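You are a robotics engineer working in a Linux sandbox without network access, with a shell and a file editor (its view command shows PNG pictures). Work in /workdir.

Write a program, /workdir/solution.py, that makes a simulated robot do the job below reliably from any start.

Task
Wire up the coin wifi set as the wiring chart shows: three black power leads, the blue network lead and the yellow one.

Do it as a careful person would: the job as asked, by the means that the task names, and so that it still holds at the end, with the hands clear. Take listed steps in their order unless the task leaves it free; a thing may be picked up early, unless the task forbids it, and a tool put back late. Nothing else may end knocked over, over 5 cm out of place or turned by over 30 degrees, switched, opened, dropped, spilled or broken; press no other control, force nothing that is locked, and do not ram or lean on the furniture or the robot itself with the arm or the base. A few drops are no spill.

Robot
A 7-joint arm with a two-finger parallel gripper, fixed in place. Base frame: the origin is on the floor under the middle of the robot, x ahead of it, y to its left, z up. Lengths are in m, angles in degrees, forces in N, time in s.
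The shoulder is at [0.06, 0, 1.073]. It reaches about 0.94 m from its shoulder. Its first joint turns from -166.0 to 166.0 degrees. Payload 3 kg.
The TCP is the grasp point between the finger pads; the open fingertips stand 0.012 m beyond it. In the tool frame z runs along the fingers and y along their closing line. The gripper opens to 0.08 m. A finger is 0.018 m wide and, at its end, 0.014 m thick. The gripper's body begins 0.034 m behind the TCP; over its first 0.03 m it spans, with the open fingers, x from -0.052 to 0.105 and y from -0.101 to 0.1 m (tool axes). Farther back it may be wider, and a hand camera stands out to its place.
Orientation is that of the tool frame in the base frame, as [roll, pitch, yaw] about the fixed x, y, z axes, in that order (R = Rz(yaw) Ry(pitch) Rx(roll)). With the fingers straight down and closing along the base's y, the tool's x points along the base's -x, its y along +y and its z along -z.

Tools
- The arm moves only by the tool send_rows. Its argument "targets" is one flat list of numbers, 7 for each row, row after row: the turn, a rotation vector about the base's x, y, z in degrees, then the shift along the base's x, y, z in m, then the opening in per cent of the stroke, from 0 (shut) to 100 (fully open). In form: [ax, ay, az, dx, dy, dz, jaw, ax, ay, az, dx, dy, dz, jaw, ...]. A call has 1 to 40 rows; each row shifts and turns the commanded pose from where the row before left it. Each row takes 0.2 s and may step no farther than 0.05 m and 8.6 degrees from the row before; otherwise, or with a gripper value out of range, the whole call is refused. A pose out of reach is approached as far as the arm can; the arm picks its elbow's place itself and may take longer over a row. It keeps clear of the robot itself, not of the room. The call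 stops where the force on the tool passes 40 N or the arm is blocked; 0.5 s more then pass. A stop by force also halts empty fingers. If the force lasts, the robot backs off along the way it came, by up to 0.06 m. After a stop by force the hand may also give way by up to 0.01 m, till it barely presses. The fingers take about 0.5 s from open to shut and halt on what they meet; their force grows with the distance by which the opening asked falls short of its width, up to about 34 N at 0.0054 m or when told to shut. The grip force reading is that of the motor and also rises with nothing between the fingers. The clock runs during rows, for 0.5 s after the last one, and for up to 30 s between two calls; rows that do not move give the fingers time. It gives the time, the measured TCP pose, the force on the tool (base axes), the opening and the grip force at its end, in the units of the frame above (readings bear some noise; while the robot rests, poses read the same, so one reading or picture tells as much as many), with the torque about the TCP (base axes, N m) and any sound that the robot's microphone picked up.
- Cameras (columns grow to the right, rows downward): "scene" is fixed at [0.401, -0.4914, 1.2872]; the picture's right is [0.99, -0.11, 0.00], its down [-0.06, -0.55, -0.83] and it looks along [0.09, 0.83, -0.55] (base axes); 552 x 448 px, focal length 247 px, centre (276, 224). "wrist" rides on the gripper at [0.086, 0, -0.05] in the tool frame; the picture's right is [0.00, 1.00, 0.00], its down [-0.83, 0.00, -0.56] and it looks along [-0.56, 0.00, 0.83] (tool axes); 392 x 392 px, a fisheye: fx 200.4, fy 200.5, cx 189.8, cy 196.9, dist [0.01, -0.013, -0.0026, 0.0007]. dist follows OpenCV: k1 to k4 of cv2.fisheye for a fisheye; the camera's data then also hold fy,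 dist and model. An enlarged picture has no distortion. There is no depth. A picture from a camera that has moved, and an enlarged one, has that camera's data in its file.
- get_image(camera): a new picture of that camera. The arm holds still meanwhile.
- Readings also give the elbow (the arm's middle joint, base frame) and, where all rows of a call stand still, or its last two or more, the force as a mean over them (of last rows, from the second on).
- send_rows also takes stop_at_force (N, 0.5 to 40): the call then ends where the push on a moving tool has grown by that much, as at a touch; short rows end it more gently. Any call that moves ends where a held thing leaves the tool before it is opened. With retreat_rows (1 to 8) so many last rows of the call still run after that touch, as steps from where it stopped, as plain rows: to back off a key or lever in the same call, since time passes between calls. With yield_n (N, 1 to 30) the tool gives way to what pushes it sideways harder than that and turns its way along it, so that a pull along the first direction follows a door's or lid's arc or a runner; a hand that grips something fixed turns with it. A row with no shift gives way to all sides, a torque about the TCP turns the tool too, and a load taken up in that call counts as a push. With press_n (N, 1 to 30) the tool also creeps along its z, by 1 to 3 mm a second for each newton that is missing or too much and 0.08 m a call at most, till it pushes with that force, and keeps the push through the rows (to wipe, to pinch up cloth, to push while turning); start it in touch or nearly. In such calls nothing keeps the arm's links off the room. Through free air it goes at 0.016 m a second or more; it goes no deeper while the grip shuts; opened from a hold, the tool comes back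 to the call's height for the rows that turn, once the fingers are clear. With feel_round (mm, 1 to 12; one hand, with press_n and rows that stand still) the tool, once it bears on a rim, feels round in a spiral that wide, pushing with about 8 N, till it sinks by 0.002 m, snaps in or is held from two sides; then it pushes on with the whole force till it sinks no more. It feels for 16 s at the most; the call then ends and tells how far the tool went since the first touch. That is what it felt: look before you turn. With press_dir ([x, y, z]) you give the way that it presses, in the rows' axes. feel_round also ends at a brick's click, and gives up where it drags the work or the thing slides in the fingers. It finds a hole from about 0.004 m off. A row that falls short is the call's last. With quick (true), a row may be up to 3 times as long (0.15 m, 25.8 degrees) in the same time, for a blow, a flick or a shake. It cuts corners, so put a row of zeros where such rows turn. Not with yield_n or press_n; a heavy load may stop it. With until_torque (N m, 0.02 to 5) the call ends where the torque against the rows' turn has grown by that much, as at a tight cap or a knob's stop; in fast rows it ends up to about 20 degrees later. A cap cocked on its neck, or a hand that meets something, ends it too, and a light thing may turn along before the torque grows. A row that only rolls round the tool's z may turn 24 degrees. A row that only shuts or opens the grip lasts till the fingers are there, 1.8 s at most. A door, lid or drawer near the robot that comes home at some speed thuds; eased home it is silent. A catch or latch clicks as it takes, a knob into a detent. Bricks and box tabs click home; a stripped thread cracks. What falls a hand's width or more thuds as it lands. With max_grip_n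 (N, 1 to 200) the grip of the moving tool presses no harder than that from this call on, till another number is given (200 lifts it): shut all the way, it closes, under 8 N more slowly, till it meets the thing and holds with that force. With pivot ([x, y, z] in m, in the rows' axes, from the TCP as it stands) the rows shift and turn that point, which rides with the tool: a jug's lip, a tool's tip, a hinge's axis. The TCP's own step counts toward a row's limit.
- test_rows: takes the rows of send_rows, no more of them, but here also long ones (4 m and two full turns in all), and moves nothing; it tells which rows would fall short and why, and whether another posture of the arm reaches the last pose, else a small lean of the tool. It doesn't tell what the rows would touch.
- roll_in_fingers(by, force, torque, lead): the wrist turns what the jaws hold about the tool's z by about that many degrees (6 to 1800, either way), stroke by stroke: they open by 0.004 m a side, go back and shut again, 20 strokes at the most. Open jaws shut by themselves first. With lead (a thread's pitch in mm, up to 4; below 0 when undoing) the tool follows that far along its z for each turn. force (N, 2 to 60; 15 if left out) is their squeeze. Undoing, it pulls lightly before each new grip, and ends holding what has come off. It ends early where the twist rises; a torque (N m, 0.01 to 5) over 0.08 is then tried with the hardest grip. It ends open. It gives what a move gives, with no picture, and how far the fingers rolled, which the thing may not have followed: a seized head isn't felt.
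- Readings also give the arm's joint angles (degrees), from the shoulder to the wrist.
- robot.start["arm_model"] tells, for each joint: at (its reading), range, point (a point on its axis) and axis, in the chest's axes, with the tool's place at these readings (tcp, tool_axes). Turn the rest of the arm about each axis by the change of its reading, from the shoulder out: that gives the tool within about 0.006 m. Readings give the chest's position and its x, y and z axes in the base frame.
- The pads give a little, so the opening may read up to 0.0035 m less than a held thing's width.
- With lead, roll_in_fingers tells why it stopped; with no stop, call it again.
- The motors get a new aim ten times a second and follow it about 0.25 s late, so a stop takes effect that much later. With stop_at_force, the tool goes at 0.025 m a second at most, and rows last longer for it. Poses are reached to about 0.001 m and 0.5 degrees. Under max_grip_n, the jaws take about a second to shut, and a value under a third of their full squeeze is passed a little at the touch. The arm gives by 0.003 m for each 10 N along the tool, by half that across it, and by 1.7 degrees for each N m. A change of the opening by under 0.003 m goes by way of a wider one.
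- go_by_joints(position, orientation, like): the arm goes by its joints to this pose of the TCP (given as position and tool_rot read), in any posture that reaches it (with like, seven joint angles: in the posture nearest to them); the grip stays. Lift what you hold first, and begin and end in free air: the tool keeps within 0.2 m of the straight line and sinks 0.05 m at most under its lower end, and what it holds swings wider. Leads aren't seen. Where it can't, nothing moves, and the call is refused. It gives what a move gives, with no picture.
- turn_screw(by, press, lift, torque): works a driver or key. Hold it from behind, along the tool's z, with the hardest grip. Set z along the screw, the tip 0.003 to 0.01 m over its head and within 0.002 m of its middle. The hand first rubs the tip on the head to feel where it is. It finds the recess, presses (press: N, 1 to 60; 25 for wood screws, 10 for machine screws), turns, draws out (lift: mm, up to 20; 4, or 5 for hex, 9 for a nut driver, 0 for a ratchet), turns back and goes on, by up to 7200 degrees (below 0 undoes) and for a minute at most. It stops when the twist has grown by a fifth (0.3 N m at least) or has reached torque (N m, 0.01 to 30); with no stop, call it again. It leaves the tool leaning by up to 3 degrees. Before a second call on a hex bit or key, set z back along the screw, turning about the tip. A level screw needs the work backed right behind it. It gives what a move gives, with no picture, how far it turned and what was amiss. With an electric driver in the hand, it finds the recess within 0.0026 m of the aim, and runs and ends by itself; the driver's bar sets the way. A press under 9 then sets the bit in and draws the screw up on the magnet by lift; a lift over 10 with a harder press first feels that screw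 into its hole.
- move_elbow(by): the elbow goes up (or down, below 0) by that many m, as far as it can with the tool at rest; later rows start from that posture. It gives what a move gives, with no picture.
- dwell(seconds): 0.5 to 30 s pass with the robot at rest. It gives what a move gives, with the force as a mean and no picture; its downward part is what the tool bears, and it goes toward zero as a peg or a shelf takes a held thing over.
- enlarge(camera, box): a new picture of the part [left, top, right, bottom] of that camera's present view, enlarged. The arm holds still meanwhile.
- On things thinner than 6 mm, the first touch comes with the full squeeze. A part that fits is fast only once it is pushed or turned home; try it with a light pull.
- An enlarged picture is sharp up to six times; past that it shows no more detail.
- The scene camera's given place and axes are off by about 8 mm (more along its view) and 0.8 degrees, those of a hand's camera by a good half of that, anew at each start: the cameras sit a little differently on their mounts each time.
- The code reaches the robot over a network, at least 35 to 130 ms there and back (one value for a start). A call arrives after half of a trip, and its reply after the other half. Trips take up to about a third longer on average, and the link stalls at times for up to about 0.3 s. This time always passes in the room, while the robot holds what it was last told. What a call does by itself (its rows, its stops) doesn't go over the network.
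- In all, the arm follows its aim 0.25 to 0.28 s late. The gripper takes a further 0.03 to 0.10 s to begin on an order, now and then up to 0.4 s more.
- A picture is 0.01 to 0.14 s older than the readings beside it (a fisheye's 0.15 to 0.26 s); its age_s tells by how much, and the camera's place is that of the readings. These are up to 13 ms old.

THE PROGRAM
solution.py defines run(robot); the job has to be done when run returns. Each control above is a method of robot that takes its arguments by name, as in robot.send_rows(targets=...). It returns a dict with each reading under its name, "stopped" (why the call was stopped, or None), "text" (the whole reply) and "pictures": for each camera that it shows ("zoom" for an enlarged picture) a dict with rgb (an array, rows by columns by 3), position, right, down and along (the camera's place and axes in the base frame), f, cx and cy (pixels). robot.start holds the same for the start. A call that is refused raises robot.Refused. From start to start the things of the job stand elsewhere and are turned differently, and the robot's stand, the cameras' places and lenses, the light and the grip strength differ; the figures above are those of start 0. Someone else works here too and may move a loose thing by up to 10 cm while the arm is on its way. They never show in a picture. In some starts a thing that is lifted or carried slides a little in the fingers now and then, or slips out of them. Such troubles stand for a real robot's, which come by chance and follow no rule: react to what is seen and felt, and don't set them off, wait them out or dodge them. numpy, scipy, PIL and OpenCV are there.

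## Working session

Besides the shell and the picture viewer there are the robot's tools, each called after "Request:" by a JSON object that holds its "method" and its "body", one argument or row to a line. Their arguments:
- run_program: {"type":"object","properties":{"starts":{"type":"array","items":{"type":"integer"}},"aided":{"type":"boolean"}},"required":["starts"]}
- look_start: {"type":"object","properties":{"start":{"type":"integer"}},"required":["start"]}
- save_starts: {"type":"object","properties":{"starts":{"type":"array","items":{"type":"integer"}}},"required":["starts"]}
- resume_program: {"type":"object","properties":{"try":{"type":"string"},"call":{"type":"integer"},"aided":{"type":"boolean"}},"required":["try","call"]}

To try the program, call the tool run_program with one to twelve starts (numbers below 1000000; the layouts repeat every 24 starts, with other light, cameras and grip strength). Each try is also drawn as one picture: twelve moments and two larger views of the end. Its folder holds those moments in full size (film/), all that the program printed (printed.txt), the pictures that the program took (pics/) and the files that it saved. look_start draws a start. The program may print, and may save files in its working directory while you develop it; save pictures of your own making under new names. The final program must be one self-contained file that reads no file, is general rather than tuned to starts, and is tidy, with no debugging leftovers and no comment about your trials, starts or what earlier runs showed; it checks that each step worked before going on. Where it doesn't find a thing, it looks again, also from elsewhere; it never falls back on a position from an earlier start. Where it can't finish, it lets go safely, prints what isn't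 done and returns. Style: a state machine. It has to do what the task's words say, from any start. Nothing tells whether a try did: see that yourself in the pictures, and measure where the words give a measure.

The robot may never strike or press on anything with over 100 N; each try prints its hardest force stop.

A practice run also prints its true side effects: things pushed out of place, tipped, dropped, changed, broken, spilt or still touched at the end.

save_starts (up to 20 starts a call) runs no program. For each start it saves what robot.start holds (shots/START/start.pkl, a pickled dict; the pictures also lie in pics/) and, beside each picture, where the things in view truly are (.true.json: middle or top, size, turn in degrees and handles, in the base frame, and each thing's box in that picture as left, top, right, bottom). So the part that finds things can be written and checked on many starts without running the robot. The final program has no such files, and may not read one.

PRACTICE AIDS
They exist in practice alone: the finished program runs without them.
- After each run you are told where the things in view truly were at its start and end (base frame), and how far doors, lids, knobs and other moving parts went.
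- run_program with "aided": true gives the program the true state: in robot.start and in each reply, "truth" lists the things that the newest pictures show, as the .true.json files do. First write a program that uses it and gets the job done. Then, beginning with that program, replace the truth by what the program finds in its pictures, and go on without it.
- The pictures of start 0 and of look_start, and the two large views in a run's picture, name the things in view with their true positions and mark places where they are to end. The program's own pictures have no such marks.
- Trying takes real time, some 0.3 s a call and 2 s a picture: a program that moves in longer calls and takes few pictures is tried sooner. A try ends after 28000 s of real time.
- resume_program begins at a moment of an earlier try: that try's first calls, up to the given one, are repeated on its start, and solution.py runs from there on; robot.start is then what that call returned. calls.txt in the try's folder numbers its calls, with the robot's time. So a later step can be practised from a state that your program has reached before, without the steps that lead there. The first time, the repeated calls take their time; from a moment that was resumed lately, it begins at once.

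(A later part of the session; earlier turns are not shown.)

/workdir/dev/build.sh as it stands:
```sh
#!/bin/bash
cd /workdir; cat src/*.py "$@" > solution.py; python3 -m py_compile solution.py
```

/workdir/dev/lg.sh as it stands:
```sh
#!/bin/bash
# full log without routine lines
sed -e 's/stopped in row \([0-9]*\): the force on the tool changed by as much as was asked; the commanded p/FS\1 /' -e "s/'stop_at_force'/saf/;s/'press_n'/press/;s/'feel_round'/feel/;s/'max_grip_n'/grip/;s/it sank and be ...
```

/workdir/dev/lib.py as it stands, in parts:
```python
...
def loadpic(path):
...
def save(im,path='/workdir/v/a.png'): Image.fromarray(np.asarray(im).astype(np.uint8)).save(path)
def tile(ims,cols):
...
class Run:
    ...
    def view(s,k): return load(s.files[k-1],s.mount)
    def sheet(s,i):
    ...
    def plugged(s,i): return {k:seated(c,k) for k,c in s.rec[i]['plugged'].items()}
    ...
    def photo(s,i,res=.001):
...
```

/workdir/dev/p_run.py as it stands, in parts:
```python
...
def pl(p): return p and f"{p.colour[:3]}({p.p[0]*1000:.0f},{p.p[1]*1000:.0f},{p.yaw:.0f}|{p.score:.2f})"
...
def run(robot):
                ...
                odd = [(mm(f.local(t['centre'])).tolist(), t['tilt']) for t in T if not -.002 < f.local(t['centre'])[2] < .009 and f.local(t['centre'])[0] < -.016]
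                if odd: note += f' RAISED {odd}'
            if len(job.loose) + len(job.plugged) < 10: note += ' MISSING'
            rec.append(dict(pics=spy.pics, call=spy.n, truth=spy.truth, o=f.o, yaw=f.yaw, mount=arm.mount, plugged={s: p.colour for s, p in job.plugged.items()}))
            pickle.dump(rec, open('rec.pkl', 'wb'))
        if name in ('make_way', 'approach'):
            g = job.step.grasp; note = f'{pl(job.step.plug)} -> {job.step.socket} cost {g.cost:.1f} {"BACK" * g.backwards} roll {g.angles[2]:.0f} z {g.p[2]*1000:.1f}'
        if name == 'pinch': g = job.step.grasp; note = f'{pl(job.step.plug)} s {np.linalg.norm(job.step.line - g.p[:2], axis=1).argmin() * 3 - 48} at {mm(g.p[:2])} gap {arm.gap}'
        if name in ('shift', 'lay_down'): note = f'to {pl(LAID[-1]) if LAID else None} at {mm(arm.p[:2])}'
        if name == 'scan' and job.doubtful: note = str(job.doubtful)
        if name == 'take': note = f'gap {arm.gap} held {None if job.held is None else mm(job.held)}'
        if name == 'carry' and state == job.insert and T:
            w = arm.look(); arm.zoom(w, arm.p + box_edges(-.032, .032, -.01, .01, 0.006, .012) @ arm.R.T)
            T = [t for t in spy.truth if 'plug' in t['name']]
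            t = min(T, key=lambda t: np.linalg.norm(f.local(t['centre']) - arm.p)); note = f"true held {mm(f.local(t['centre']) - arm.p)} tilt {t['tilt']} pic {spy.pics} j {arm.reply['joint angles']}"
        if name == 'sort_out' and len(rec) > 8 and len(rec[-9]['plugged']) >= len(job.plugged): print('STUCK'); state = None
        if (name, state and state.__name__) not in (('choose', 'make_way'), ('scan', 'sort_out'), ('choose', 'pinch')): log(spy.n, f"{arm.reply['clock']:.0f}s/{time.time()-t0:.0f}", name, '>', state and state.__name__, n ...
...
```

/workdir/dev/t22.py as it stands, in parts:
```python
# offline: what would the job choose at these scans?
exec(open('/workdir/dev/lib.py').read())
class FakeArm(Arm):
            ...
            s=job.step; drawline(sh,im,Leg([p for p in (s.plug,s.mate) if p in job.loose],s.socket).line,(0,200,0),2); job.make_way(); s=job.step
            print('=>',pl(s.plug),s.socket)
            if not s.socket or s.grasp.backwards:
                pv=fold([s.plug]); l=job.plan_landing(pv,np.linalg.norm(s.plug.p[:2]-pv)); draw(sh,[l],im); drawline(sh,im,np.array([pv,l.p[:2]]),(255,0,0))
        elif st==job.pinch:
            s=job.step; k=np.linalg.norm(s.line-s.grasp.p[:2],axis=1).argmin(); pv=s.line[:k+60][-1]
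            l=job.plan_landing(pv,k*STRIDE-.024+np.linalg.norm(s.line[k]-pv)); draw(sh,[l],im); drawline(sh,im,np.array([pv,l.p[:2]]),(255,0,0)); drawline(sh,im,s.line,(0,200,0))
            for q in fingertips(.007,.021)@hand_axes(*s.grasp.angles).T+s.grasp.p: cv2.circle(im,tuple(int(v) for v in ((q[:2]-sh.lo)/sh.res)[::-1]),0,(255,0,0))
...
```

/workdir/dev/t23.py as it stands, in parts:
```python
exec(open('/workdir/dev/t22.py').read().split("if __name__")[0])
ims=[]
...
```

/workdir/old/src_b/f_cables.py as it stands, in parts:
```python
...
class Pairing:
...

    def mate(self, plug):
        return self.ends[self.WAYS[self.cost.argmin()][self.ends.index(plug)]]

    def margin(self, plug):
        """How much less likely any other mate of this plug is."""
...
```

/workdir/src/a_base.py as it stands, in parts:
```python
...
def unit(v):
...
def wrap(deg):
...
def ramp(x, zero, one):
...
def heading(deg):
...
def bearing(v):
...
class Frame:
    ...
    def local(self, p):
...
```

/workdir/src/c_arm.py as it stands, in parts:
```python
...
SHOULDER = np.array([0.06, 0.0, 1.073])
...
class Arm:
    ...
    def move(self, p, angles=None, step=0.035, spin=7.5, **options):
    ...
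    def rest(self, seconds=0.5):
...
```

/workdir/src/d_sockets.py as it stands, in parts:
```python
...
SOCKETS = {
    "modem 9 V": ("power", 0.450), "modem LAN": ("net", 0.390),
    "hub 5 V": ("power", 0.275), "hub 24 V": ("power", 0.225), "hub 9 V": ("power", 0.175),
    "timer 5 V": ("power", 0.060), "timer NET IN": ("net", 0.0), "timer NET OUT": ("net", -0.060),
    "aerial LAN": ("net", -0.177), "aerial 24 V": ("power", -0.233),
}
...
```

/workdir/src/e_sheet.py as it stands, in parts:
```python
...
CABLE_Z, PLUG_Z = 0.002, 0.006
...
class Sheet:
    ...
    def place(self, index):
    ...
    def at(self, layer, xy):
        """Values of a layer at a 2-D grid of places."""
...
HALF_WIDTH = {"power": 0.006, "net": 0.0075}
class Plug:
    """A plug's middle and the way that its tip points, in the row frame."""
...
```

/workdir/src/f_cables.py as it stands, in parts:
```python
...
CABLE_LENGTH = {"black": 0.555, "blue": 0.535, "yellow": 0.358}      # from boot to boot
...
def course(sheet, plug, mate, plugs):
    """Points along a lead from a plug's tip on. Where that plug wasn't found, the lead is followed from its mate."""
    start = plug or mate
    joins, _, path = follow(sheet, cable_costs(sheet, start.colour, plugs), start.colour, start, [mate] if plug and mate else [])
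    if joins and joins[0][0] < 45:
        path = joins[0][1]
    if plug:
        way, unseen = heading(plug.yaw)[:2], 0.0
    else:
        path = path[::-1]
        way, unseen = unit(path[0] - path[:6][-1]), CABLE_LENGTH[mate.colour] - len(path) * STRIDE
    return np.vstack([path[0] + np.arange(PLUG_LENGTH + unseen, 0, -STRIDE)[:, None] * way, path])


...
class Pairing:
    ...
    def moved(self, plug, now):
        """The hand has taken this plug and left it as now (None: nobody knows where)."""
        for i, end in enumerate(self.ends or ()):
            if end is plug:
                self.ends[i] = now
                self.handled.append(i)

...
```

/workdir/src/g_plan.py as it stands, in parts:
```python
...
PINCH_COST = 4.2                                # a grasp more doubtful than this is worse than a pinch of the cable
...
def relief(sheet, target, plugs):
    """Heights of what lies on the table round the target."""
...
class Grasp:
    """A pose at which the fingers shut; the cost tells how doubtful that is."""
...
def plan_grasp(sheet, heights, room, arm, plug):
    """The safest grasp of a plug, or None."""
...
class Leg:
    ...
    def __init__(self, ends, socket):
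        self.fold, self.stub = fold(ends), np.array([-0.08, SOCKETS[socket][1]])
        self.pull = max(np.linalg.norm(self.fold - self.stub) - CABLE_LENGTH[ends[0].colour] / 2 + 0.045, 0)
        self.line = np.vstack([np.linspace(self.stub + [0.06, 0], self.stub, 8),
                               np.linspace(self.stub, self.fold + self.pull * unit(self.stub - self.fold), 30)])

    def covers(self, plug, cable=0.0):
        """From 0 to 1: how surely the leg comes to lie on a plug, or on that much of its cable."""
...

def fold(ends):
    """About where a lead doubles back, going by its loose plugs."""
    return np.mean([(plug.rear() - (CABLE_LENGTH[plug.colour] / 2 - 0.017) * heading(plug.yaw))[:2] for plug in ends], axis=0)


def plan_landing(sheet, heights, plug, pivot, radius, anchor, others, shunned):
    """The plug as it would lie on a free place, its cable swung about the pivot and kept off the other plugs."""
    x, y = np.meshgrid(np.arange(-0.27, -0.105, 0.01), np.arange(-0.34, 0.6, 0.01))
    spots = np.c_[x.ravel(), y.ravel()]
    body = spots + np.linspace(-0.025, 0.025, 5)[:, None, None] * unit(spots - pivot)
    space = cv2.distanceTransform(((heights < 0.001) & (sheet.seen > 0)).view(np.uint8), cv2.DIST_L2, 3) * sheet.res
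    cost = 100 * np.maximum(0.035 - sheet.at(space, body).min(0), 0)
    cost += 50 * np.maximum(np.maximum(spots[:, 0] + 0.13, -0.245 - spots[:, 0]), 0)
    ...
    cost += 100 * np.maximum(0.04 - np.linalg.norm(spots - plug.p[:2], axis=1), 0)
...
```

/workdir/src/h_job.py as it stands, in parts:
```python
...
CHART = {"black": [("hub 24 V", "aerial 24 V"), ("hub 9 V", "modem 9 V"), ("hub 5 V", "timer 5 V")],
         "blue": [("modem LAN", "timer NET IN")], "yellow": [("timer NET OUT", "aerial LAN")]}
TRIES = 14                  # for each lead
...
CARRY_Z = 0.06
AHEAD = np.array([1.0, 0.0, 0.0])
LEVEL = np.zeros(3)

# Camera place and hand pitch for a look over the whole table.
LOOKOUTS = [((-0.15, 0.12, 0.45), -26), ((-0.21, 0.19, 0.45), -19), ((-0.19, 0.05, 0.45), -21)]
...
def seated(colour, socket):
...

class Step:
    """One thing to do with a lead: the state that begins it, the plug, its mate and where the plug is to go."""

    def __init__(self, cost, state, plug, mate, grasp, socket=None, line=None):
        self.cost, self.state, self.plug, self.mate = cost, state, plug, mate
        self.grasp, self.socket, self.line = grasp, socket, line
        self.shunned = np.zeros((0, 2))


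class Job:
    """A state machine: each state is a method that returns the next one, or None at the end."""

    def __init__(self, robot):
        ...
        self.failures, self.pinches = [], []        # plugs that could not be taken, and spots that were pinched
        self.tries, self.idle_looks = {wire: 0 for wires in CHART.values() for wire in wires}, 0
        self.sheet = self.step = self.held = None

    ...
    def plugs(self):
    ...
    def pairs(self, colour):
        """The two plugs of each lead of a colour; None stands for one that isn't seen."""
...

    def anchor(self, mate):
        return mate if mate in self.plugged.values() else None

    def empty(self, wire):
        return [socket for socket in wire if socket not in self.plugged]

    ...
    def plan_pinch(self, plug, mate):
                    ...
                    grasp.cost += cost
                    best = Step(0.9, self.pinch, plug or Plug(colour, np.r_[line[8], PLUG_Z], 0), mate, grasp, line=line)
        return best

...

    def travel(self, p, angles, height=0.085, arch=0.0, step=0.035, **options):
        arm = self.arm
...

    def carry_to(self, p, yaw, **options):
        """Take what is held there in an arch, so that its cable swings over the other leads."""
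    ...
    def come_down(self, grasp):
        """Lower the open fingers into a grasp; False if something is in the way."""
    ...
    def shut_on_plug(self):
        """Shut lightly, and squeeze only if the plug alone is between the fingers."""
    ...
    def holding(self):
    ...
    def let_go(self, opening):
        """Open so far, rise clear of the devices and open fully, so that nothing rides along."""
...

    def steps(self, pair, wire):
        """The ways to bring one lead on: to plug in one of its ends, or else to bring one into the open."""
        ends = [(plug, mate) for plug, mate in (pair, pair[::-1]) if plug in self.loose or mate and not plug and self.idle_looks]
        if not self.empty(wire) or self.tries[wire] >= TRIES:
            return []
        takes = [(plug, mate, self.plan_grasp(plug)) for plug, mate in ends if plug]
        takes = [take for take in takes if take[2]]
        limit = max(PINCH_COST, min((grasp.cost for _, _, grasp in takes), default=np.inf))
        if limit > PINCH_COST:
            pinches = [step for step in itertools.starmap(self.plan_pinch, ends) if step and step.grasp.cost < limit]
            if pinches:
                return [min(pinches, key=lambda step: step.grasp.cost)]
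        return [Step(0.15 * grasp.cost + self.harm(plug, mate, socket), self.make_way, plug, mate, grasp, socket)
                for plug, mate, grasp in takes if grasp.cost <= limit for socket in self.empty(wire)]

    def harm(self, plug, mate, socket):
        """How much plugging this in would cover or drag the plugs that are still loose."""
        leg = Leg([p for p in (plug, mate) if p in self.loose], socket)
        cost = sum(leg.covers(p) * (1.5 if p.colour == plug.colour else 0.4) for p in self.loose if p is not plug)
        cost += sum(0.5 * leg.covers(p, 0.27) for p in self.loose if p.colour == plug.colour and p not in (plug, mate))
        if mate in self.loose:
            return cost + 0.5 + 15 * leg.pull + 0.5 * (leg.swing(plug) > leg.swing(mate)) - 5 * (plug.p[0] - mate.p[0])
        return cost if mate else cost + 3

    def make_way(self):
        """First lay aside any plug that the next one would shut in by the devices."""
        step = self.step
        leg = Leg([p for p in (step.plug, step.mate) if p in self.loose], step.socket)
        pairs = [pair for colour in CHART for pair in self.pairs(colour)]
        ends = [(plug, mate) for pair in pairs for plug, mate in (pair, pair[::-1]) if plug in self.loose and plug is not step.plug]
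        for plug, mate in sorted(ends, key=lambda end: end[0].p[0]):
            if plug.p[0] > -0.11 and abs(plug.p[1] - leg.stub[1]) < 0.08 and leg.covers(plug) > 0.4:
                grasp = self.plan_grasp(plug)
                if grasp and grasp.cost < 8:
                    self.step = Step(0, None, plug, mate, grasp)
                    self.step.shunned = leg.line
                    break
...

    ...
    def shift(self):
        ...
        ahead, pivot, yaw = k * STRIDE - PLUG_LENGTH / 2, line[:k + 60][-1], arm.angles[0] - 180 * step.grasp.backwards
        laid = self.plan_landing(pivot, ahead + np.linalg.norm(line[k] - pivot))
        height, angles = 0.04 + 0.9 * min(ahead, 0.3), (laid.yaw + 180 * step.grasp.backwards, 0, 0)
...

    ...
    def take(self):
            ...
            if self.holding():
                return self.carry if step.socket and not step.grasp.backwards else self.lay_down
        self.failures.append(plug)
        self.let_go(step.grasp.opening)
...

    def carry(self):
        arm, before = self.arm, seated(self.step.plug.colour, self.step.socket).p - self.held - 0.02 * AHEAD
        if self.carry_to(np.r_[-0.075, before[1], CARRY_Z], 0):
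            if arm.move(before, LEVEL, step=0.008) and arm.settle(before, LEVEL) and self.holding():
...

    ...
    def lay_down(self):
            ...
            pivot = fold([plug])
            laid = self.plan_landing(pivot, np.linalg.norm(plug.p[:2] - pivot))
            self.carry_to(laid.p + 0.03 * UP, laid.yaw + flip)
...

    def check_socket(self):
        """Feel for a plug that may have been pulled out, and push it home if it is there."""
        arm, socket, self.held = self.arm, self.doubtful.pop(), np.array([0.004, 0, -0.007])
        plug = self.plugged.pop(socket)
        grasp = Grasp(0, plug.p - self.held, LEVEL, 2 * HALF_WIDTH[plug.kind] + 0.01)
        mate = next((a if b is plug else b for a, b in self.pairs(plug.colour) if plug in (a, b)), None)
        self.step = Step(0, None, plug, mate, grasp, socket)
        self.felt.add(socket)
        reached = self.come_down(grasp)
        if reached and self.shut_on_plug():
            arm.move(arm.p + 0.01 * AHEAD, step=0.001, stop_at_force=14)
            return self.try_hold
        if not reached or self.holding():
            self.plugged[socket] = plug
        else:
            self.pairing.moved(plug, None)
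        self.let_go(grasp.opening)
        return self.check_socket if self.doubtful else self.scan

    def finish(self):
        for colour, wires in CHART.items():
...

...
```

View /workdir/v/a.png

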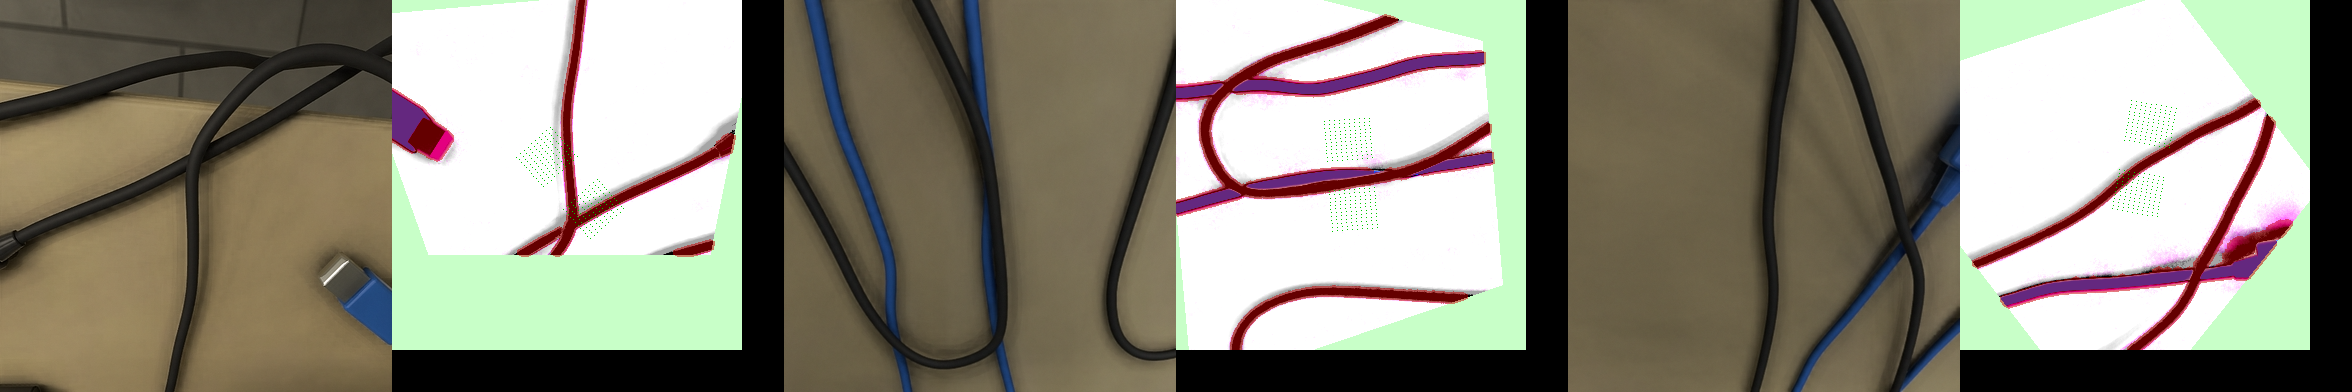

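```bash
cd /workdir && python3 - <<'EOF'
def sub(path, *pairs):
    s=open(path).read()
    for a,b in pairs:
        assert s.count(a)==1, (s.count(a), a)
        s=s.replace(a,b)
    open(path,'w').write(s)
open('dev/ed.py','w').write('''def sub(path, *pairs):
    s=open(path).read()
    for a,b in pairs:
        assert s.count(a)==1, (s.count(a), a)
        s=s.replace(a,b)
    open(path,'w').write(s)
def between(path, a, b, new):
    s=open(path).read(); i=s.index(a); j=s.index(b,i+1) if b else len(s)
    open(path,'w').write(s[:i]+new+s[j:])
''')
exec(open('dev/ed.py').read())
sub('src/f_cables.py', ('''        path = joins[0][1]
    if plug:''','''        path = joins[0][1]
    elif plug and len(path) > 7:
        ways = unit(path[3:] - path[:-3])
        path = path[:3 + np.r_[(ways[3:] * ways[:-3]).sum(1) < 0.78, True].argmax()]
    if plug:'''))
between('src/g_plan.py','def plan_landing(',None,'''def plan_landing(sheet, heights, plug, pivot, radius, tethers, others, shunned):
    """The plug as it would lie on a free place nearby, its cable swung about the pivot and kept off the other plugs.

    Each tether is a point and how far from it the plug may lie. The score is the lower, the more awkward the place.
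    """
    x, y = np.meshgrid(np.arange(-0.27, -0.105, 0.01), np.arange(-0.31, 0.58, 0.01))
    spots = np.c_[x.ravel(), y.ravel()]

    def distance(p):
        return np.linalg.norm(spots - p[:2], axis=1)

    body = spots + np.linspace(-0.025, 0.025, 5)[:, None, None] * unit(spots - pivot)
    space = cv2.distanceTransform(((heights < 0.001) & (sheet.seen > 0)).view(np.uint8), cv2.DIST_L2, 3) * sheet.res
    cost = 100 * np.maximum(0.035 - sheet.at(space, body).min(0), 0)
    cost += 50 * np.maximum(np.maximum(spots[:, 0] + 0.13, -0.24 - spots[:, 0]), 0)
    cost += 3 * distance(plug.p) + 100 * np.maximum(0.04 - distance(plug.p), 0) + 12 * abs(distance(pivot) - radius)
    for point, length in tethers:
        cost += 100 * np.maximum(distance(point) - length, 0)
    for other in others:
        cost += 1.5 * ramp(np.linalg.norm(np.linspace(pivot, spots, 20) - other.p[:2], axis=2).min(0), 0.035, 0.015)
    if len(shunned):
        cost += 2 * ramp(cKDTree(shunned).query(spots)[0], 0.06, 0.02)
    spot = spots[cost.argmin()]
    return Plug(plug.colour, np.r_[spot, PLUG_Z], bearing(spot - pivot), -cost.min())
''')
sub('src/g_plan.py', ('''        self.fold, self.stub = fold(ends), np.array([-0.08, SOCKETS[socket][1]])''','''        self.fold, self.stub = fold(ends), stub(socket)'''),
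('''def fold(ends):''','''def stub(socket):
    """Where the cable from a socket comes down to the table."""
    return np.array([-0.08, SOCKETS[socket][1]])


def fold(ends):'''))
J='src/h_job.py'
between(J,'class Step:','class Job:','''class Step:
    """One thing to do with a lead: the state that begins it, the plug, its mate and where the plug is to go."""

    def __init__(self, cost, state, plug, mate, grasp, socket=None):
        self.cost, self.state, self.plug, self.mate, self.grasp, self.socket = cost, state, plug, mate, grasp, socket
        self.line = None                    # the course of a lead that is pinched
        self.landing = None                 # where the mate is to lie if the lead is hoisted
        self.shunned = np.zeros((0, 2))     # places that the plug has to keep away from


''')
sub(J, ('''                    best = Step(0.9, self.pinch, plug or Plug(colour, np.r_[line[8], PLUG_Z], 0), mate, grasp, line=line)
''','''                    best = Step(0.9, self.pinch, plug or Plug(colour, np.r_[line[8], PLUG_Z], 0), mate, grasp)
                    best.line = line
'''))
between(J,'    def plan_landing(','    def travel(','''    def plan_landing(self, step, plug, pivot, radius, tethers=()):
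        """Where a plug is best laid down in this step, out of the way of the leads that come before its own."""
        shunned = [step.shunned]
        for colour in itertools.takewhile(plug.colour.__ne__, CHART):
            for a, b in filter(self.empty, CHART[colour]):
                shunned += [np.linspace(stub(a), stub(b), 20) - [out, 0] for out in (0.02, 0.06, 0.1)]
        if step.mate in self.plugged.values():
            tethers = [(step.mate.p, CABLE_LENGTH[plug.colour] - 0.06)]
        others = [p for p in self.loose if p is not step.plug and (p is not step.mate or plug is step.plug)]
        heights = relief(self.sheet, step.plug, self.plugs())
        return plan_landing(self.sheet, heights, plug, pivot, radius, tethers, others, np.vstack(shunned))

    def plan_hoist(self, step, wire):
        """The step, made to lift the whole lead by its plug and lay it out afresh."""
        length, (other,) = CABLE_LENGTH[step.plug.colour], set(wire) - {step.socket}
        near = Plug(step.plug.colour, np.r_[stub(other), PLUG_Z], 0)
        step.landing = self.plan_landing(step, near, stub(step.socket), 0.75 * length, [(self.arm.frame.local(SHOULDER), 1.15 - length)])
        step.cost = 0.1 * (step.grasp.cost - step.landing.score)
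        return step

    def plan_unplug(self, plug, mate):
        socket = next(name for name, inside in self.plugged.items() if inside is plug)
        grasp = Grasp(7 + 3 * self.unplugged.count(socket), plug.p - SEATED_GRIP, LEVEL, 2 * HALF_WIDTH[plug.kind] + 0.01)
        return Step(0, self.unplug, plug, mate, grasp, socket)

''')
between(J,'    def anchor(','    def empty(','''    def mate(self, plug):
        return next((a if b is plug else b for a, b in self.pairs(plug.colour) if plug in (a, b)), None)

''')
sub(J, ('''        self.tries, self.idle_looks =''','''        self.unplugged = []                         # sockets from which a plug was drawn again
        self.tries, self.idle_looks ='''),
('''LEVEL = np.zeros(3)
''','''LEVEL = np.zeros(3)
SEATED_GRIP = np.array([0.004, 0, -0.007])      # from the TCP to the middle of a plug that is gripped in its socket
'''))
between(J,'    def steps(','    def harm(','''    def steps(self, pair, wire):
        """The ways to bring one lead on: to plug in one of its ends, or else to bring one into the open."""
        if self.tries[wire] >= TRIES:
            return []
        ends = [(plug, mate) for plug, mate in (pair, pair[::-1]) if plug in self.loose or mate and not plug and self.idle_looks]
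        unplugs = [self.plan_unplug(plug, mate) for plug, mate in (pair, pair[::-1]) if plug in self.plugged.values()]
        for step in unplugs:
            if step.socket not in wire:
                step.cost, step.socket = -1, None
                return [step]
        if not (ends and self.empty(wire)):
            return []
        grasps = {plug: self.plan_grasp(plug) for plug, _ in ends if plug}
        limit = max(PINCH_COST, min((grasp.cost for grasp in grasps.values() if grasp), default=np.inf))
        if limit > PINCH_COST:
            remedies = [step for step in (*itertools.starmap(self.plan_pinch, ends), *unplugs) if step and step.grasp.cost < limit]
            if remedies:
                step = min(remedies, key=lambda step: step.grasp.cost)
                return [self.plan_hoist(step, wire) if step.socket else step]
        steps = []
        for (plug, mate), socket in itertools.product(ends, self.empty(wire)):
            if grasps.get(plug) and grasps[plug].cost <= limit and (mate or self.idle_looks):
                step = Step(0.15 * grasps[plug].cost + self.harm(plug, mate, socket), self.make_way, plug, mate, grasps[plug], socket)
                stuck = not mate or mate in grasps and not grasps[mate] and mate.p[0] > -0.1
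                steps.append(self.plan_hoist(step, wire) if stuck else step)
        return steps

''')
sub(J, ('''        return cost if mate else cost + 3
''','''        return cost
'''),
('''        pairs = [pair for colour in CHART for pair in self.pairs(colour)]
        ends = [(plug, mate) for pair in pairs for plug, mate in (pair, pair[::-1]) if plug in self.loose and plug is not step.plug]
        for plug, mate in sorted(ends, key=lambda end: end[0].p[0]):
            if plug.p[0] > -0.11 and abs(plug.p[1] - leg.stub[1]) < 0.08 and leg.covers(plug) > 0.4:
''','''        for plug in sorted(self.loose, key=lambda plug: plug.p[0]):
            if plug is not step.plug and plug.p[0] > -0.11 and abs(plug.p[1] - leg.stub[1]) < 0.08 and leg.covers(plug) > 0.4:
'''),
('''Step(0, None, plug, mate, grasp)
                    self.step.shunned''','''Step(0, None, plug, self.mate(plug), grasp)
                    self.step.shunned'''),
('''laid = self.plan_landing(pivot, ahead +''','''laid = self.plan_landing(step, step.plug, pivot, ahead +'''),
('''laid = self.plan_landing(pivot, np.linalg''','''laid = self.plan_landing(step, plug, pivot, np.linalg'''),
('''                return self.carry if step.socket and not step.grasp.backwards else self.lay_down
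''','''                return self.lay_down if step.grasp.backwards or not step.socket else self.hoist if step.landing else self.carry
'''),
('''    def carry(self):
''','''    def unplug(self):
        """Draw a plug out of its socket, since that is the wrong one or since its mate can't be reached."""
        arm, step, self.held = self.arm, self.step, SEATED_GRIP
        socket = self.plan_unplug(step.plug, step.mate).socket
        self.unplugged.append(socket)
        if not (self.come_down(step.grasp) and self.shut_on_plug()):
            self.let_go(step.grasp.opening)
            return self.scan
        del self.plugged[socket]
        arm.move(np.r_[-0.05, arm.p[1:]], step=0.002)
        arm.heard = arm.heard.replace("pop", "", 1)
        return self.hoist if step.landing else self.lay_down

    def hoist(self):
        """Lift the plug until its whole lead hangs free, and lay that out from the mate's landing to the socket."""
        arm, step = self.arm, self.step
        yaw, height = 0.6 * wrap(step.landing.yaw + 180), CABLE_LENGTH[step.plug.colour] + 0.06
        foot = np.array([-0.18, np.clip(arm.p[1], -0.2, 0.3), 0.14])
        if self.carry_to(foot, yaw) and arm.move(np.r_[foot[:2], height], stop_at_force=5) and self.holding():
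            arm.move(np.r_[(step.landing.p + 0.04 * heading(yaw))[:2], height], step=0.012)
            arm.rest(1.0)
            arm.move(np.r_[stub(step.socket) - [0.03, 0], 0.09], LEVEL, step=0.015)
            self.pairing.moved(step.mate, step.landing)
            return self.carry if self.holding() else self.lay_down
        arm.move(foot, step=0.02)
        return self.lay_down

    def carry(self):
'''),
('''        arm, before = self.arm, seated(self.step.plug.colour, self.step.socket).p - self.held - 0.02 * AHEAD
        if self.carry_to(np.r_[-0.075, before[1], CARRY_Z], 0):''','''        arm, before = self.arm, seated(self.step.plug.colour, self.step.socket).p - self.held - 0.02 * AHEAD
        if self.carry_to(np.r_[-0.075, before[1], CARRY_Z], 0):'''),
)
between(J,'    def check_socket(','    def finish(','''    def check_socket(self):
        """Feel for a plug that may have been pulled out, and push it home if it is there."""
        arm, plug, self.held = self.arm, self.plugged[self.doubtful.pop()], SEATED_GRIP
        step = self.step = self.plan_unplug(plug, self.mate(plug))
        self.felt.add(step.socket)
        del self.plugged[step.socket]
        reached = self.come_down(step.grasp)
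        if reached and self.shut_on_plug():
            arm.move(arm.p + 0.01 * AHEAD, step=0.001, stop_at_force=14)
            return self.try_hold
        if not reached or self.holding():
            self.plugged[step.socket] = plug
        else:
            self.pairing.moved(plug, None)
        self.let_go(step.grasp.opening)
        return self.check_socket if self.doubtful else self.scan

''')
sub('src/f_cables.py', ('''            if end is plug:
                self.ends[i] = now''','''            if plug and end is plug:
                self.ends[i] = now'''))
sub('dev/t22.py', ('job.plan_landing(pv,np','job.plan_landing(s,s.plug,pv,np'),('job.plan_landing(pv,k','job.plan_landing(s,s.plug,pv,k'),("print('=>',pl(s.plug),s.socket)","print('=>',pl(s.plug),s.socket,pl(s.landing))"))
sub('dev/p_run.py', ("""        if name in ('shift', 'lay_down')""","""        if name == 'hoist': note = f'landing {pl(job.step.landing)}'
        if name in ('shift', 'lay_down')"""))
EOF
python3 dev/t22.py 014_start34 44 163 | cut -c1-150 && dev/build.sh dev/p_run.py
```

```text
-- 44 bla(-16,129,-76|0.73) bla(-55,121,-77|0.70) bla(-141,130,95|0.64) bla(-183,126,92|0.60) bla(-274,107,-67|0.55) bla(-244,131,-61|0.52) blu(-166,2
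   0.47 make_way bla(-55,121,-77|0.70) hub 9 V 2.7
   0.50 make_way bla(-55,121,-77|0.70) modem 9 V 2.7
   4.11 make_way bla(-141,130,95|0.64) hub 24 V 0.1
   0.30 make_way bla(-141,130,95|0.64) aerial 24 V 0.1
   5.05 make_way bla(-183,126,92|0.60) hub 24 V 0.1
   1.22 make_way bla(-183,126,92|0.60) aerial 24 V 0.1
   3.52 make_way bla(-274,107,-67|0.55) hub 5 V 0.1
   7.53 make_way bla(-274,107,-67|0.55) timer 5 V 0.1
   2.72 make_way bla(-244,131,-61|0.52) hub 5 V 0.1
   6.74 make_way bla(-244,131,-61|0.52) timer 5 V 0.1
   1.23 make_way blu(-166,250,-97|0.88) modem LAN 0.3
   6.88 make_way blu(-166,250,-97|0.88) timer NET IN 0.3
   0.33 make_way blu(-129,250,-92|0.88) modem LAN 0.1
   5.77 make_way blu(-129,250,-92|0.88) timer NET IN 0.1
   1.42 make_way yel(-95,32,58|0.98) timer NET OUT 1.7
   1.42 make_way yel(-95,32,58|0.98) aerial LAN 1.7
   0.73 make_way yel(-61,1,73|0.94) timer NET OUT 2.7
   0.73 make_way yel(-61,1,73|0.94) aerial LAN 2.7
=> bla(-141,130,95|0.64) aerial 24 V None
6.4s
-- 163 bla(-16,129,-76|0.74) bla(-51,122,-74|0.65) bla(-72,153,-63|0.44) blu(-166,251,-97|0.88) blu(-129,250,-92|0.87) yel(-55,85,32|0.98) yel(-28,33,
   0.90 unplug bla(-14,175,0|1.00) hub 9 V 7.0
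   0.90 pinch bla(-51,122,-74|0.65) None 7.6
   1.23 make_way blu(-166,251,-97|0.88) modem LAN 0.3
   6.69 make_way blu(-166,251,-97|0.88) timer NET IN 0.3
   0.33 make_way blu(-129,250,-92|0.87) modem LAN 0.1
   5.58 make_way blu(-129,250,-92|0.87) timer NET IN 0.1
   1.68 make_way yel(-55,85,32|0.98) timer NET OUT 2.3
   2.84 make_way yel(-55,85,32|0.98) aerial LAN 2.3
   0.61 make_way yel(-28,33,4|0.94) timer NET OUT 0.3
   1.76 make_way yel(-28,33,4|0.94) aerial LAN 0.3
=> pinch bla(-51,122,-74|0.65) 225
13.6s
```

Request:
{"method": "run_program", "body": {
  "starts": [34,27],
  "aided": true
}}

```text
start 34: the program ran to its end; ended at 650 s after 547 calls; force stops 0; side effects: none; picture: runs/017_start34/film.png
truly, at the start (base frame, m): power lead middle [0.261, 0.566, 0.743]; power lead middle [0.426, 0.288, 0.744]; power plug middle [0.293, 0.38, 0.746], turned 47.0 degrees; power plug middle [0.321, 0.412, 0.746], turned 50.0 degrees; power lead middle [0.114, 0.374, 0.697]; power plug middle [0.243, 0.301, 0.746], turned 69.0 degrees; power plug middle [0.247, 0.34, 0.746], turned 75.0 degrees; blue network lead middle [0.136, 0.614, 0.743]; blue network plug middle [0.219, 0.477, 0.746], turned -142.0 degrees; blue network plug middle [0.246, 0.503, 0.746], turned -137.0 degrees; yellow network lead middle [0.479, 0.273, 0.744]; yellow network plug middle [0.422, 0.378, 0.746], turned 13.0 degrees; yellow network plug middle [0.468, 0.38, 0.746], turned 29.0 degrees
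truly, at the end (base frame, m): power lead middle [0.179, 0.533, 0.752]; power plug middle [0.185, 0.729, 0.766], turned -45.0 degrees; power plug middle [0.379, 0.535, 0.766], turned 134.0 degrees; power lead middle [0.442, 0.344, 0.754]; power plug middle [0.344, 0.57, 0.765], turned -44.0 degrees; power plug middle [0.668, 0.246, 0.766], turned -46.0 degrees; power lead middle [0.279, 0.426, 0.757]; power plug middle [0.46, 0.453, 0.765], turned -42.0 degrees; power plug middle [0.308, 0.605, 0.765], turned 134.0 degrees; blue network lead middle [0.149, 0.594, 0.75]; blue network plug middle [0.221, 0.403, 0.747], turned 168.0 degrees; blue network plug middle [0.002, 0.717, 0.748], turned 34.0 degrees; yellow network lead middle [0.467, 0.31, 0.746]; yellow network plug middle [0.478, 0.402, 0.746], turned 25.0 degrees; yellow network plug middle [0.514, 0.387, 0.746], turned -6.0 degrees
STUCK
plugged 6 tries [3, 2, 2, 8, 0]

start 27: the program ran to its end; ended at 790 s after 660 calls; force stops 0; side effects: none; picture: runs/017_start27/film.png
truly, at the start (base frame, m): power lead middle [0.117, 0.664, 0.742]; power plug middle [0.205, 0.538, 0.746], turned -153.0 degrees; power plug middle [0.241, 0.556, 0.746], turned -153.0 degrees; power lead middle [0.332, 0.312, 0.742]; power plug middle [0.237, 0.444, 0.746], turned 29.0 degrees; power plug middle [0.272, 0.463, 0.746], turned 29.0 degrees; power lead middle [0.007, 0.494, 0.742]; power plug middle [0.113, 0.371, 0.746], turned -132.0 degrees; power plug middle [0.14, 0.401, 0.746], turned -132.0 degrees; blue network lead middle [-0.012, 0.63, 0.742]; blue network plug middle [0.102, 0.52, 0.746], turned -127.0 degrees; blue network plug middle [0.126, 0.552, 0.746], turned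 -127.0 degrees; yellow network lead middle [0.459, 0.331, 0.743]; yellow network plug middle [0.353, 0.373, 0.746], turned 58.0 degrees; yellow network plug middle [0.374, 0.407, 0.746], turned 58.0 degrees
truly, at the end (base frame, m): power lead middle [0.18, 0.468, 0.75]; power plug middle [0.202, 0.641, 0.766], turned -45.0 degrees; power plug middle [0.354, 0.489, 0.766], turned -46.0 degrees; power lead middle [0.331, 0.375, 0.748]; power plug middle [0.238, 0.605, 0.766], turned -45.0 degrees; power plug middle [0.561, 0.282, 0.766], turned -46.0 degrees; power lead middle [0.1, 0.579, 0.758]; power plug middle [0.273, 0.57, 0.766], turned -45.0 degrees; power plug middle [0.079, 0.764, 0.766], turned -45.0 degrees; blue network lead middle [0.232, 0.519, 0.767]; blue network plug middle [0.122, 0.723, 0.766], turned -45.0 degrees; blue network plug middle [0.398, 0.448, 0.767], turned -45.0 degrees; yellow network lead middle [0.485, 0.308, 0.756]; yellow network plug middle [0.441, 0.405, 0.766], turned -45.0 degrees; yellow network plug middle [0.523, 0.322, 0.766], turned -45.0 degrees
plugged 10 tries [2, 2, 2, 13, 2]
```

```bash
cd /workdir && dev/sl.sh 017
```

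```text
== 017_start27
48 bla(-90,99,74|0.67) -> aerial 24 V cost 1.9  roll -4 z 15.5
65 held [6.9, -0.3, -10.4] 90
88 bla(-226,150,-87|0.63) -> modem 9 V cost 0.2 
130 bla(-84,200,-108|0.65) -> hub 5 V cost 2.7  roll 4 z 16.4
173 bla(-46,188,-108|0.66) -> timer 5 V cost 3.3  roll 8 z 16.4
212 bla(-129,110,72|0.69) -> hub 24 V cost 3.3  roll 0 z 16.6
249 bla(-267,149,-88|0.61) -> hub 9 V cost 0.5 
264 held [-2.3, -0.0, -8.3] 90
287 approach > choose blu(-131,268,-81|0.88) -> modem LAN cost 0.2 
291 approach > choose blu(-171,263,-82|0.87) -> modem LAN cost 0.3 
295 approach > choose blu(-131,268,-81|0.88) -> modem LAN cost 4.4 
299 approach > choose blu(-171,263,-82|0.87) -> modem LAN cost 4.5 
    312 send {grip: 200} [-137.4  310.9   13.4] F [ 0.2  0.6 -0.4] 0.0036 stopped in row 2: the held thing left the tool; the commanded pose is now the measured one
312 pinch > shift blu(-131,268,-81|0.88) s 18 at [-137.9  311.4] gap 0.0036
318 shift > scan to blu(-240,390,-130|-2.31) at [-213.8  422.4]
346 pinch > scan blu(-170,263,-80|0.87) s 18 at [-177.6  309.7] gap 0.0795
371 pinch > shift blu(-170,263,-81|0.87) s 42 at [-181.2  331.9] gap 0.0038
377 shift > scan to blu(-130,310,-66|-0.67) at [-157.6  370.8]
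394 blu(-129,306,-67|0.91) -> modem LAN cost 0.1 
    411 send {press: 18, feel: 4} [-14.7 390.9  33.1] F [-0.5 -0.4 -0.3] 0.0142 stopped in row 10: sank  snap
433 pinch > choose blu(-232,367,-151|0.99) s 54 at [-163.5  405.5] gap 0.0141
437 yel(-96,-23,103|0.84) -> None cost 1.7  roll -4 z 15.5
445 take > lay_down gap 0.0145 held [ 2.4  0.  -9.3]
450 lay_down > scan to yel(-190,-80,138|-0.35) at [-189.3  -81.3]
476 pinch > shift blu(-233,366,-151|1.00) s 135 at [-115.3  466.9] gap 0.0035
485 shift > scan to blu(-150,300,-83|-0.57) at [-168.7  456.2]
502 yel(-58,-13,99|0.87) -> None cost 2.7  roll -4 z 18.0
511 take > lay_down gap 0.014 held [  2.4   0.  -11.7]
516 lay_down > scan to yel(-210,-150,166|-0.63) at [-210.2 -149.6]
536 blu(-217,406,175|0.96) -> timer NET IN cost 2.4  roll 0 z 16.6
    555 send {press: 18, feel: 4} [-16.1   0.6  36.2] F [-0.1 -0.4  0.6] 0.0142 stopped in row 10: sank  snap
577 yel(-191,-82,135|0.75) -> timer NET OUT cost 0.1 
597 held [5.2, 0.3, -7.5] 90
    599 send {press: 18, feel: 4} [-16.9 -59.5  33.8] F [-1.1 -1.   1. ] 0.0139 stopped in row 10: sank  snap
622 yel(-240,-140,-171|0.80) -> aerial LAN cost 0.7 
    641 send {press: 18, feel: 4} [ -16.3 -176.8   33.3] F [-0.6  0.4 -0.3] 0.014 stopped in row 10: sank  snap
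660 789s/820 finish > None 
== 017_start34
48 bla(-142,130,95|0.65) -> aerial 24 V cost 0.1 
88 bla(-56,122,-76|0.69) -> modem 9 V cost 2.7  roll 8 z 16.4
98 take > hoist gap 0.0107 held [  2.7   0.  -10.6]
106 hoist > carry landing bla(-130,40,-97|-1.19)
136 bla(-120,-33,-87|0.60) -> hub 9 V cost 2.4  roll 0 z 16.6
176 blu(-106,153,-101|0.96) -> None cost 0.3 
185 take > lay_down gap 0.0145 held [-0.5  0.  -7.4]
191 lay_down > scan to blu(-240,570,142|-1.72) at [-240.7  570.3]
209 bla(-182,117,98|0.58) -> hub 24 V cost 0.1 
248 bla(-262,137,-42|0.45) -> hub 5 V cost 0.8 
290 bla(-275,103,-65|0.51) -> timer 5 V cost 0.1 
329 blu(-248,575,88|0.66) -> modem LAN cost 0.1 
339 take > scan gap 0.0799 held [ 1.5  0.  -6.9]
356 blu(-249,575,88|0.66) -> modem LAN cost 0.1 
364 take > scan gap 0.08 held [ 1.5  0.  -6.9]
389 pinch > shift blu(-248,574,88|0.65) s 18 at [-248.9  533.7] gap 0.0035
395 shift > scan to blu(-200,570,106|-0.52) at [-188.5  529.3]
412 blu(-201,568,83|0.68) -> modem LAN cost 0.1 
422 take > scan gap 0.0801 held [ 1.5  0.  -6.9]
439 blu(-201,568,83|0.67) -> modem LAN cost 0.1 
450 take > scan gap 0.0796 held [ 1.5  0.  -6.9]
472 pinch > shift blu(-199,567,83|0.66) s 18 at [-204.7  525.2] gap 0.0036
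478 shift > scan to blu(-150,570,99|-0.36) at [-143.8  528.6]
495 blu(-150,570,74|0.67) -> modem LAN cost 0.1 
506 take > scan gap 0.0799 held [ 1.5  0.  -6.9]
523 blu(-150,570,74|0.67) -> modem LAN cost 0.1 
534 take > scan gap 0.0799 held [ 1.5  0.  -6.9]
547 sort_out > None blu(-150,569,74|0.67) blu(-217,196,-118|0.54) yel(-38,9,69|0.98) yel(-24,-26,39|0.97)  margin 15.7
547 649s/660 sort_out > None b
```

```bash
cd /workdir && cat > dev/t18.py <<'EOF'
exec(open('/workdir/dev/lib.py').read())
r=Run(sys.argv[1]); ims=[]; a=sys.argv[2:]
calls=[x['call'] for x in r.rec]
if not a: a=calls
elif '-' in a[0]: lo,hi=map(int,a[0].split('-')); a=[c for c in calls if lo<=c<=hi]
for c in a:
    i=calls.index(int(c)); im=r.photo(i,.001 if len(a)<7 else .0015).copy(); cv2.putText(im,str(c),(5,20),0,.6,(255,0,0),2); ims.append(im)
save(tile(ims,1 if len(ims)<3 else 2 if len(ims)<7 else 3))
EOF
cat > dev/t24.py <<'EOF'
# close-ups taken right after the given scans: run, then call:offset ...
exec(open('/workdir/dev/lib.py').read())
r=Run(sys.argv[1]); ims=[]
for a in sys.argv[2:]:
    c,k=(list(map(int,a.split(':')))+[2])[:2]; n=[x for x in r.rec if x['call']==c][0]['pics']+k; ims.append(loadpic(r.files[n-1])['rgb'])
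save(tile(ims,min(5,len(ims))),'/workdir/v/b.png')
EOF
python3 dev/t18.py 017_start27; python3 dev/t24.py 017_start27 283 283:4 331 ; dev/lg.sh 017_start34 | sed -n '/^325/,/^352/p' | cut -c1-200;  dev/lg.sh 017_start27 | sed -n '/^331/,/^359/p' | cut -c1-200
```

```text
325 401s/448 sort_out > choose blu(-247,574,88|0.66) blu(-217,196,-119|0.55) yel(-38,9,69|0.97) yel(-24,-26,39|0.97)  margin 15.7
329 409s/451 approach > take blu(-248,575,88|0.66) -> modem LAN cost 0.1  roll 0 z 13.2
       334 send {saf: 3} [-247.7  572.7   14.3] F [-0.6 -0.3  0.1] 0.0227  
       335 send {saf: 3} [-248.6  573.8   13.1] F [-0.1  0.1 -0.1] 0.0227  
       336 send {grip: 8} [-248.6  573.7   13. ] F [ 0.5  0.2 -0.5] 0.0117  
339 423s/457 take > scan gap 0.0799 held [ 1.5  0.  -6.9]
352 428s/469 sort_out > choose blu(-247,574,88|0.66) blu(-217,196,-119|0.55) yel(-24,-26,38|0.98) yel(-37,9,69|0.97)  margin 15.7
331 383s/404 sort_out > choose blu(-238,357,-151|1.01) blu(-170,263,-80|0.87) yel(-56,-16,103|0.87) yel(-95,-25,103|0.85)  margin 25.0
       341 send {saf: 3} [-178.1  310.9   13.2] F [ 0.1  0.9 -1.3] 0.0142  
       342 send {saf: 3} [-177.6  309.1   12.1] F [0.3 0.3 0.3] 0.0142  
       343 send {grip: 200} [-177.6  309.1   12.1] F [ 0.9 -0.2 -0.5] 0.0022  
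       344 send {grip: 200} [-177.6  309.1   12.1] F [0.1 0.3 0.8] 0.0162  
346 405s/415 pinch > scan blu(-170,263,-80|0.87) s 18 at [-177.6  309.7] gap 0.0795
359 410s/423 sort_out > choose blu(-238,357,-151|1.00) blu(-170,263,-81|0.87) yel(-56,-16,103|0.87) yel(-95,-25,103|0.84)  margin 25.0
```

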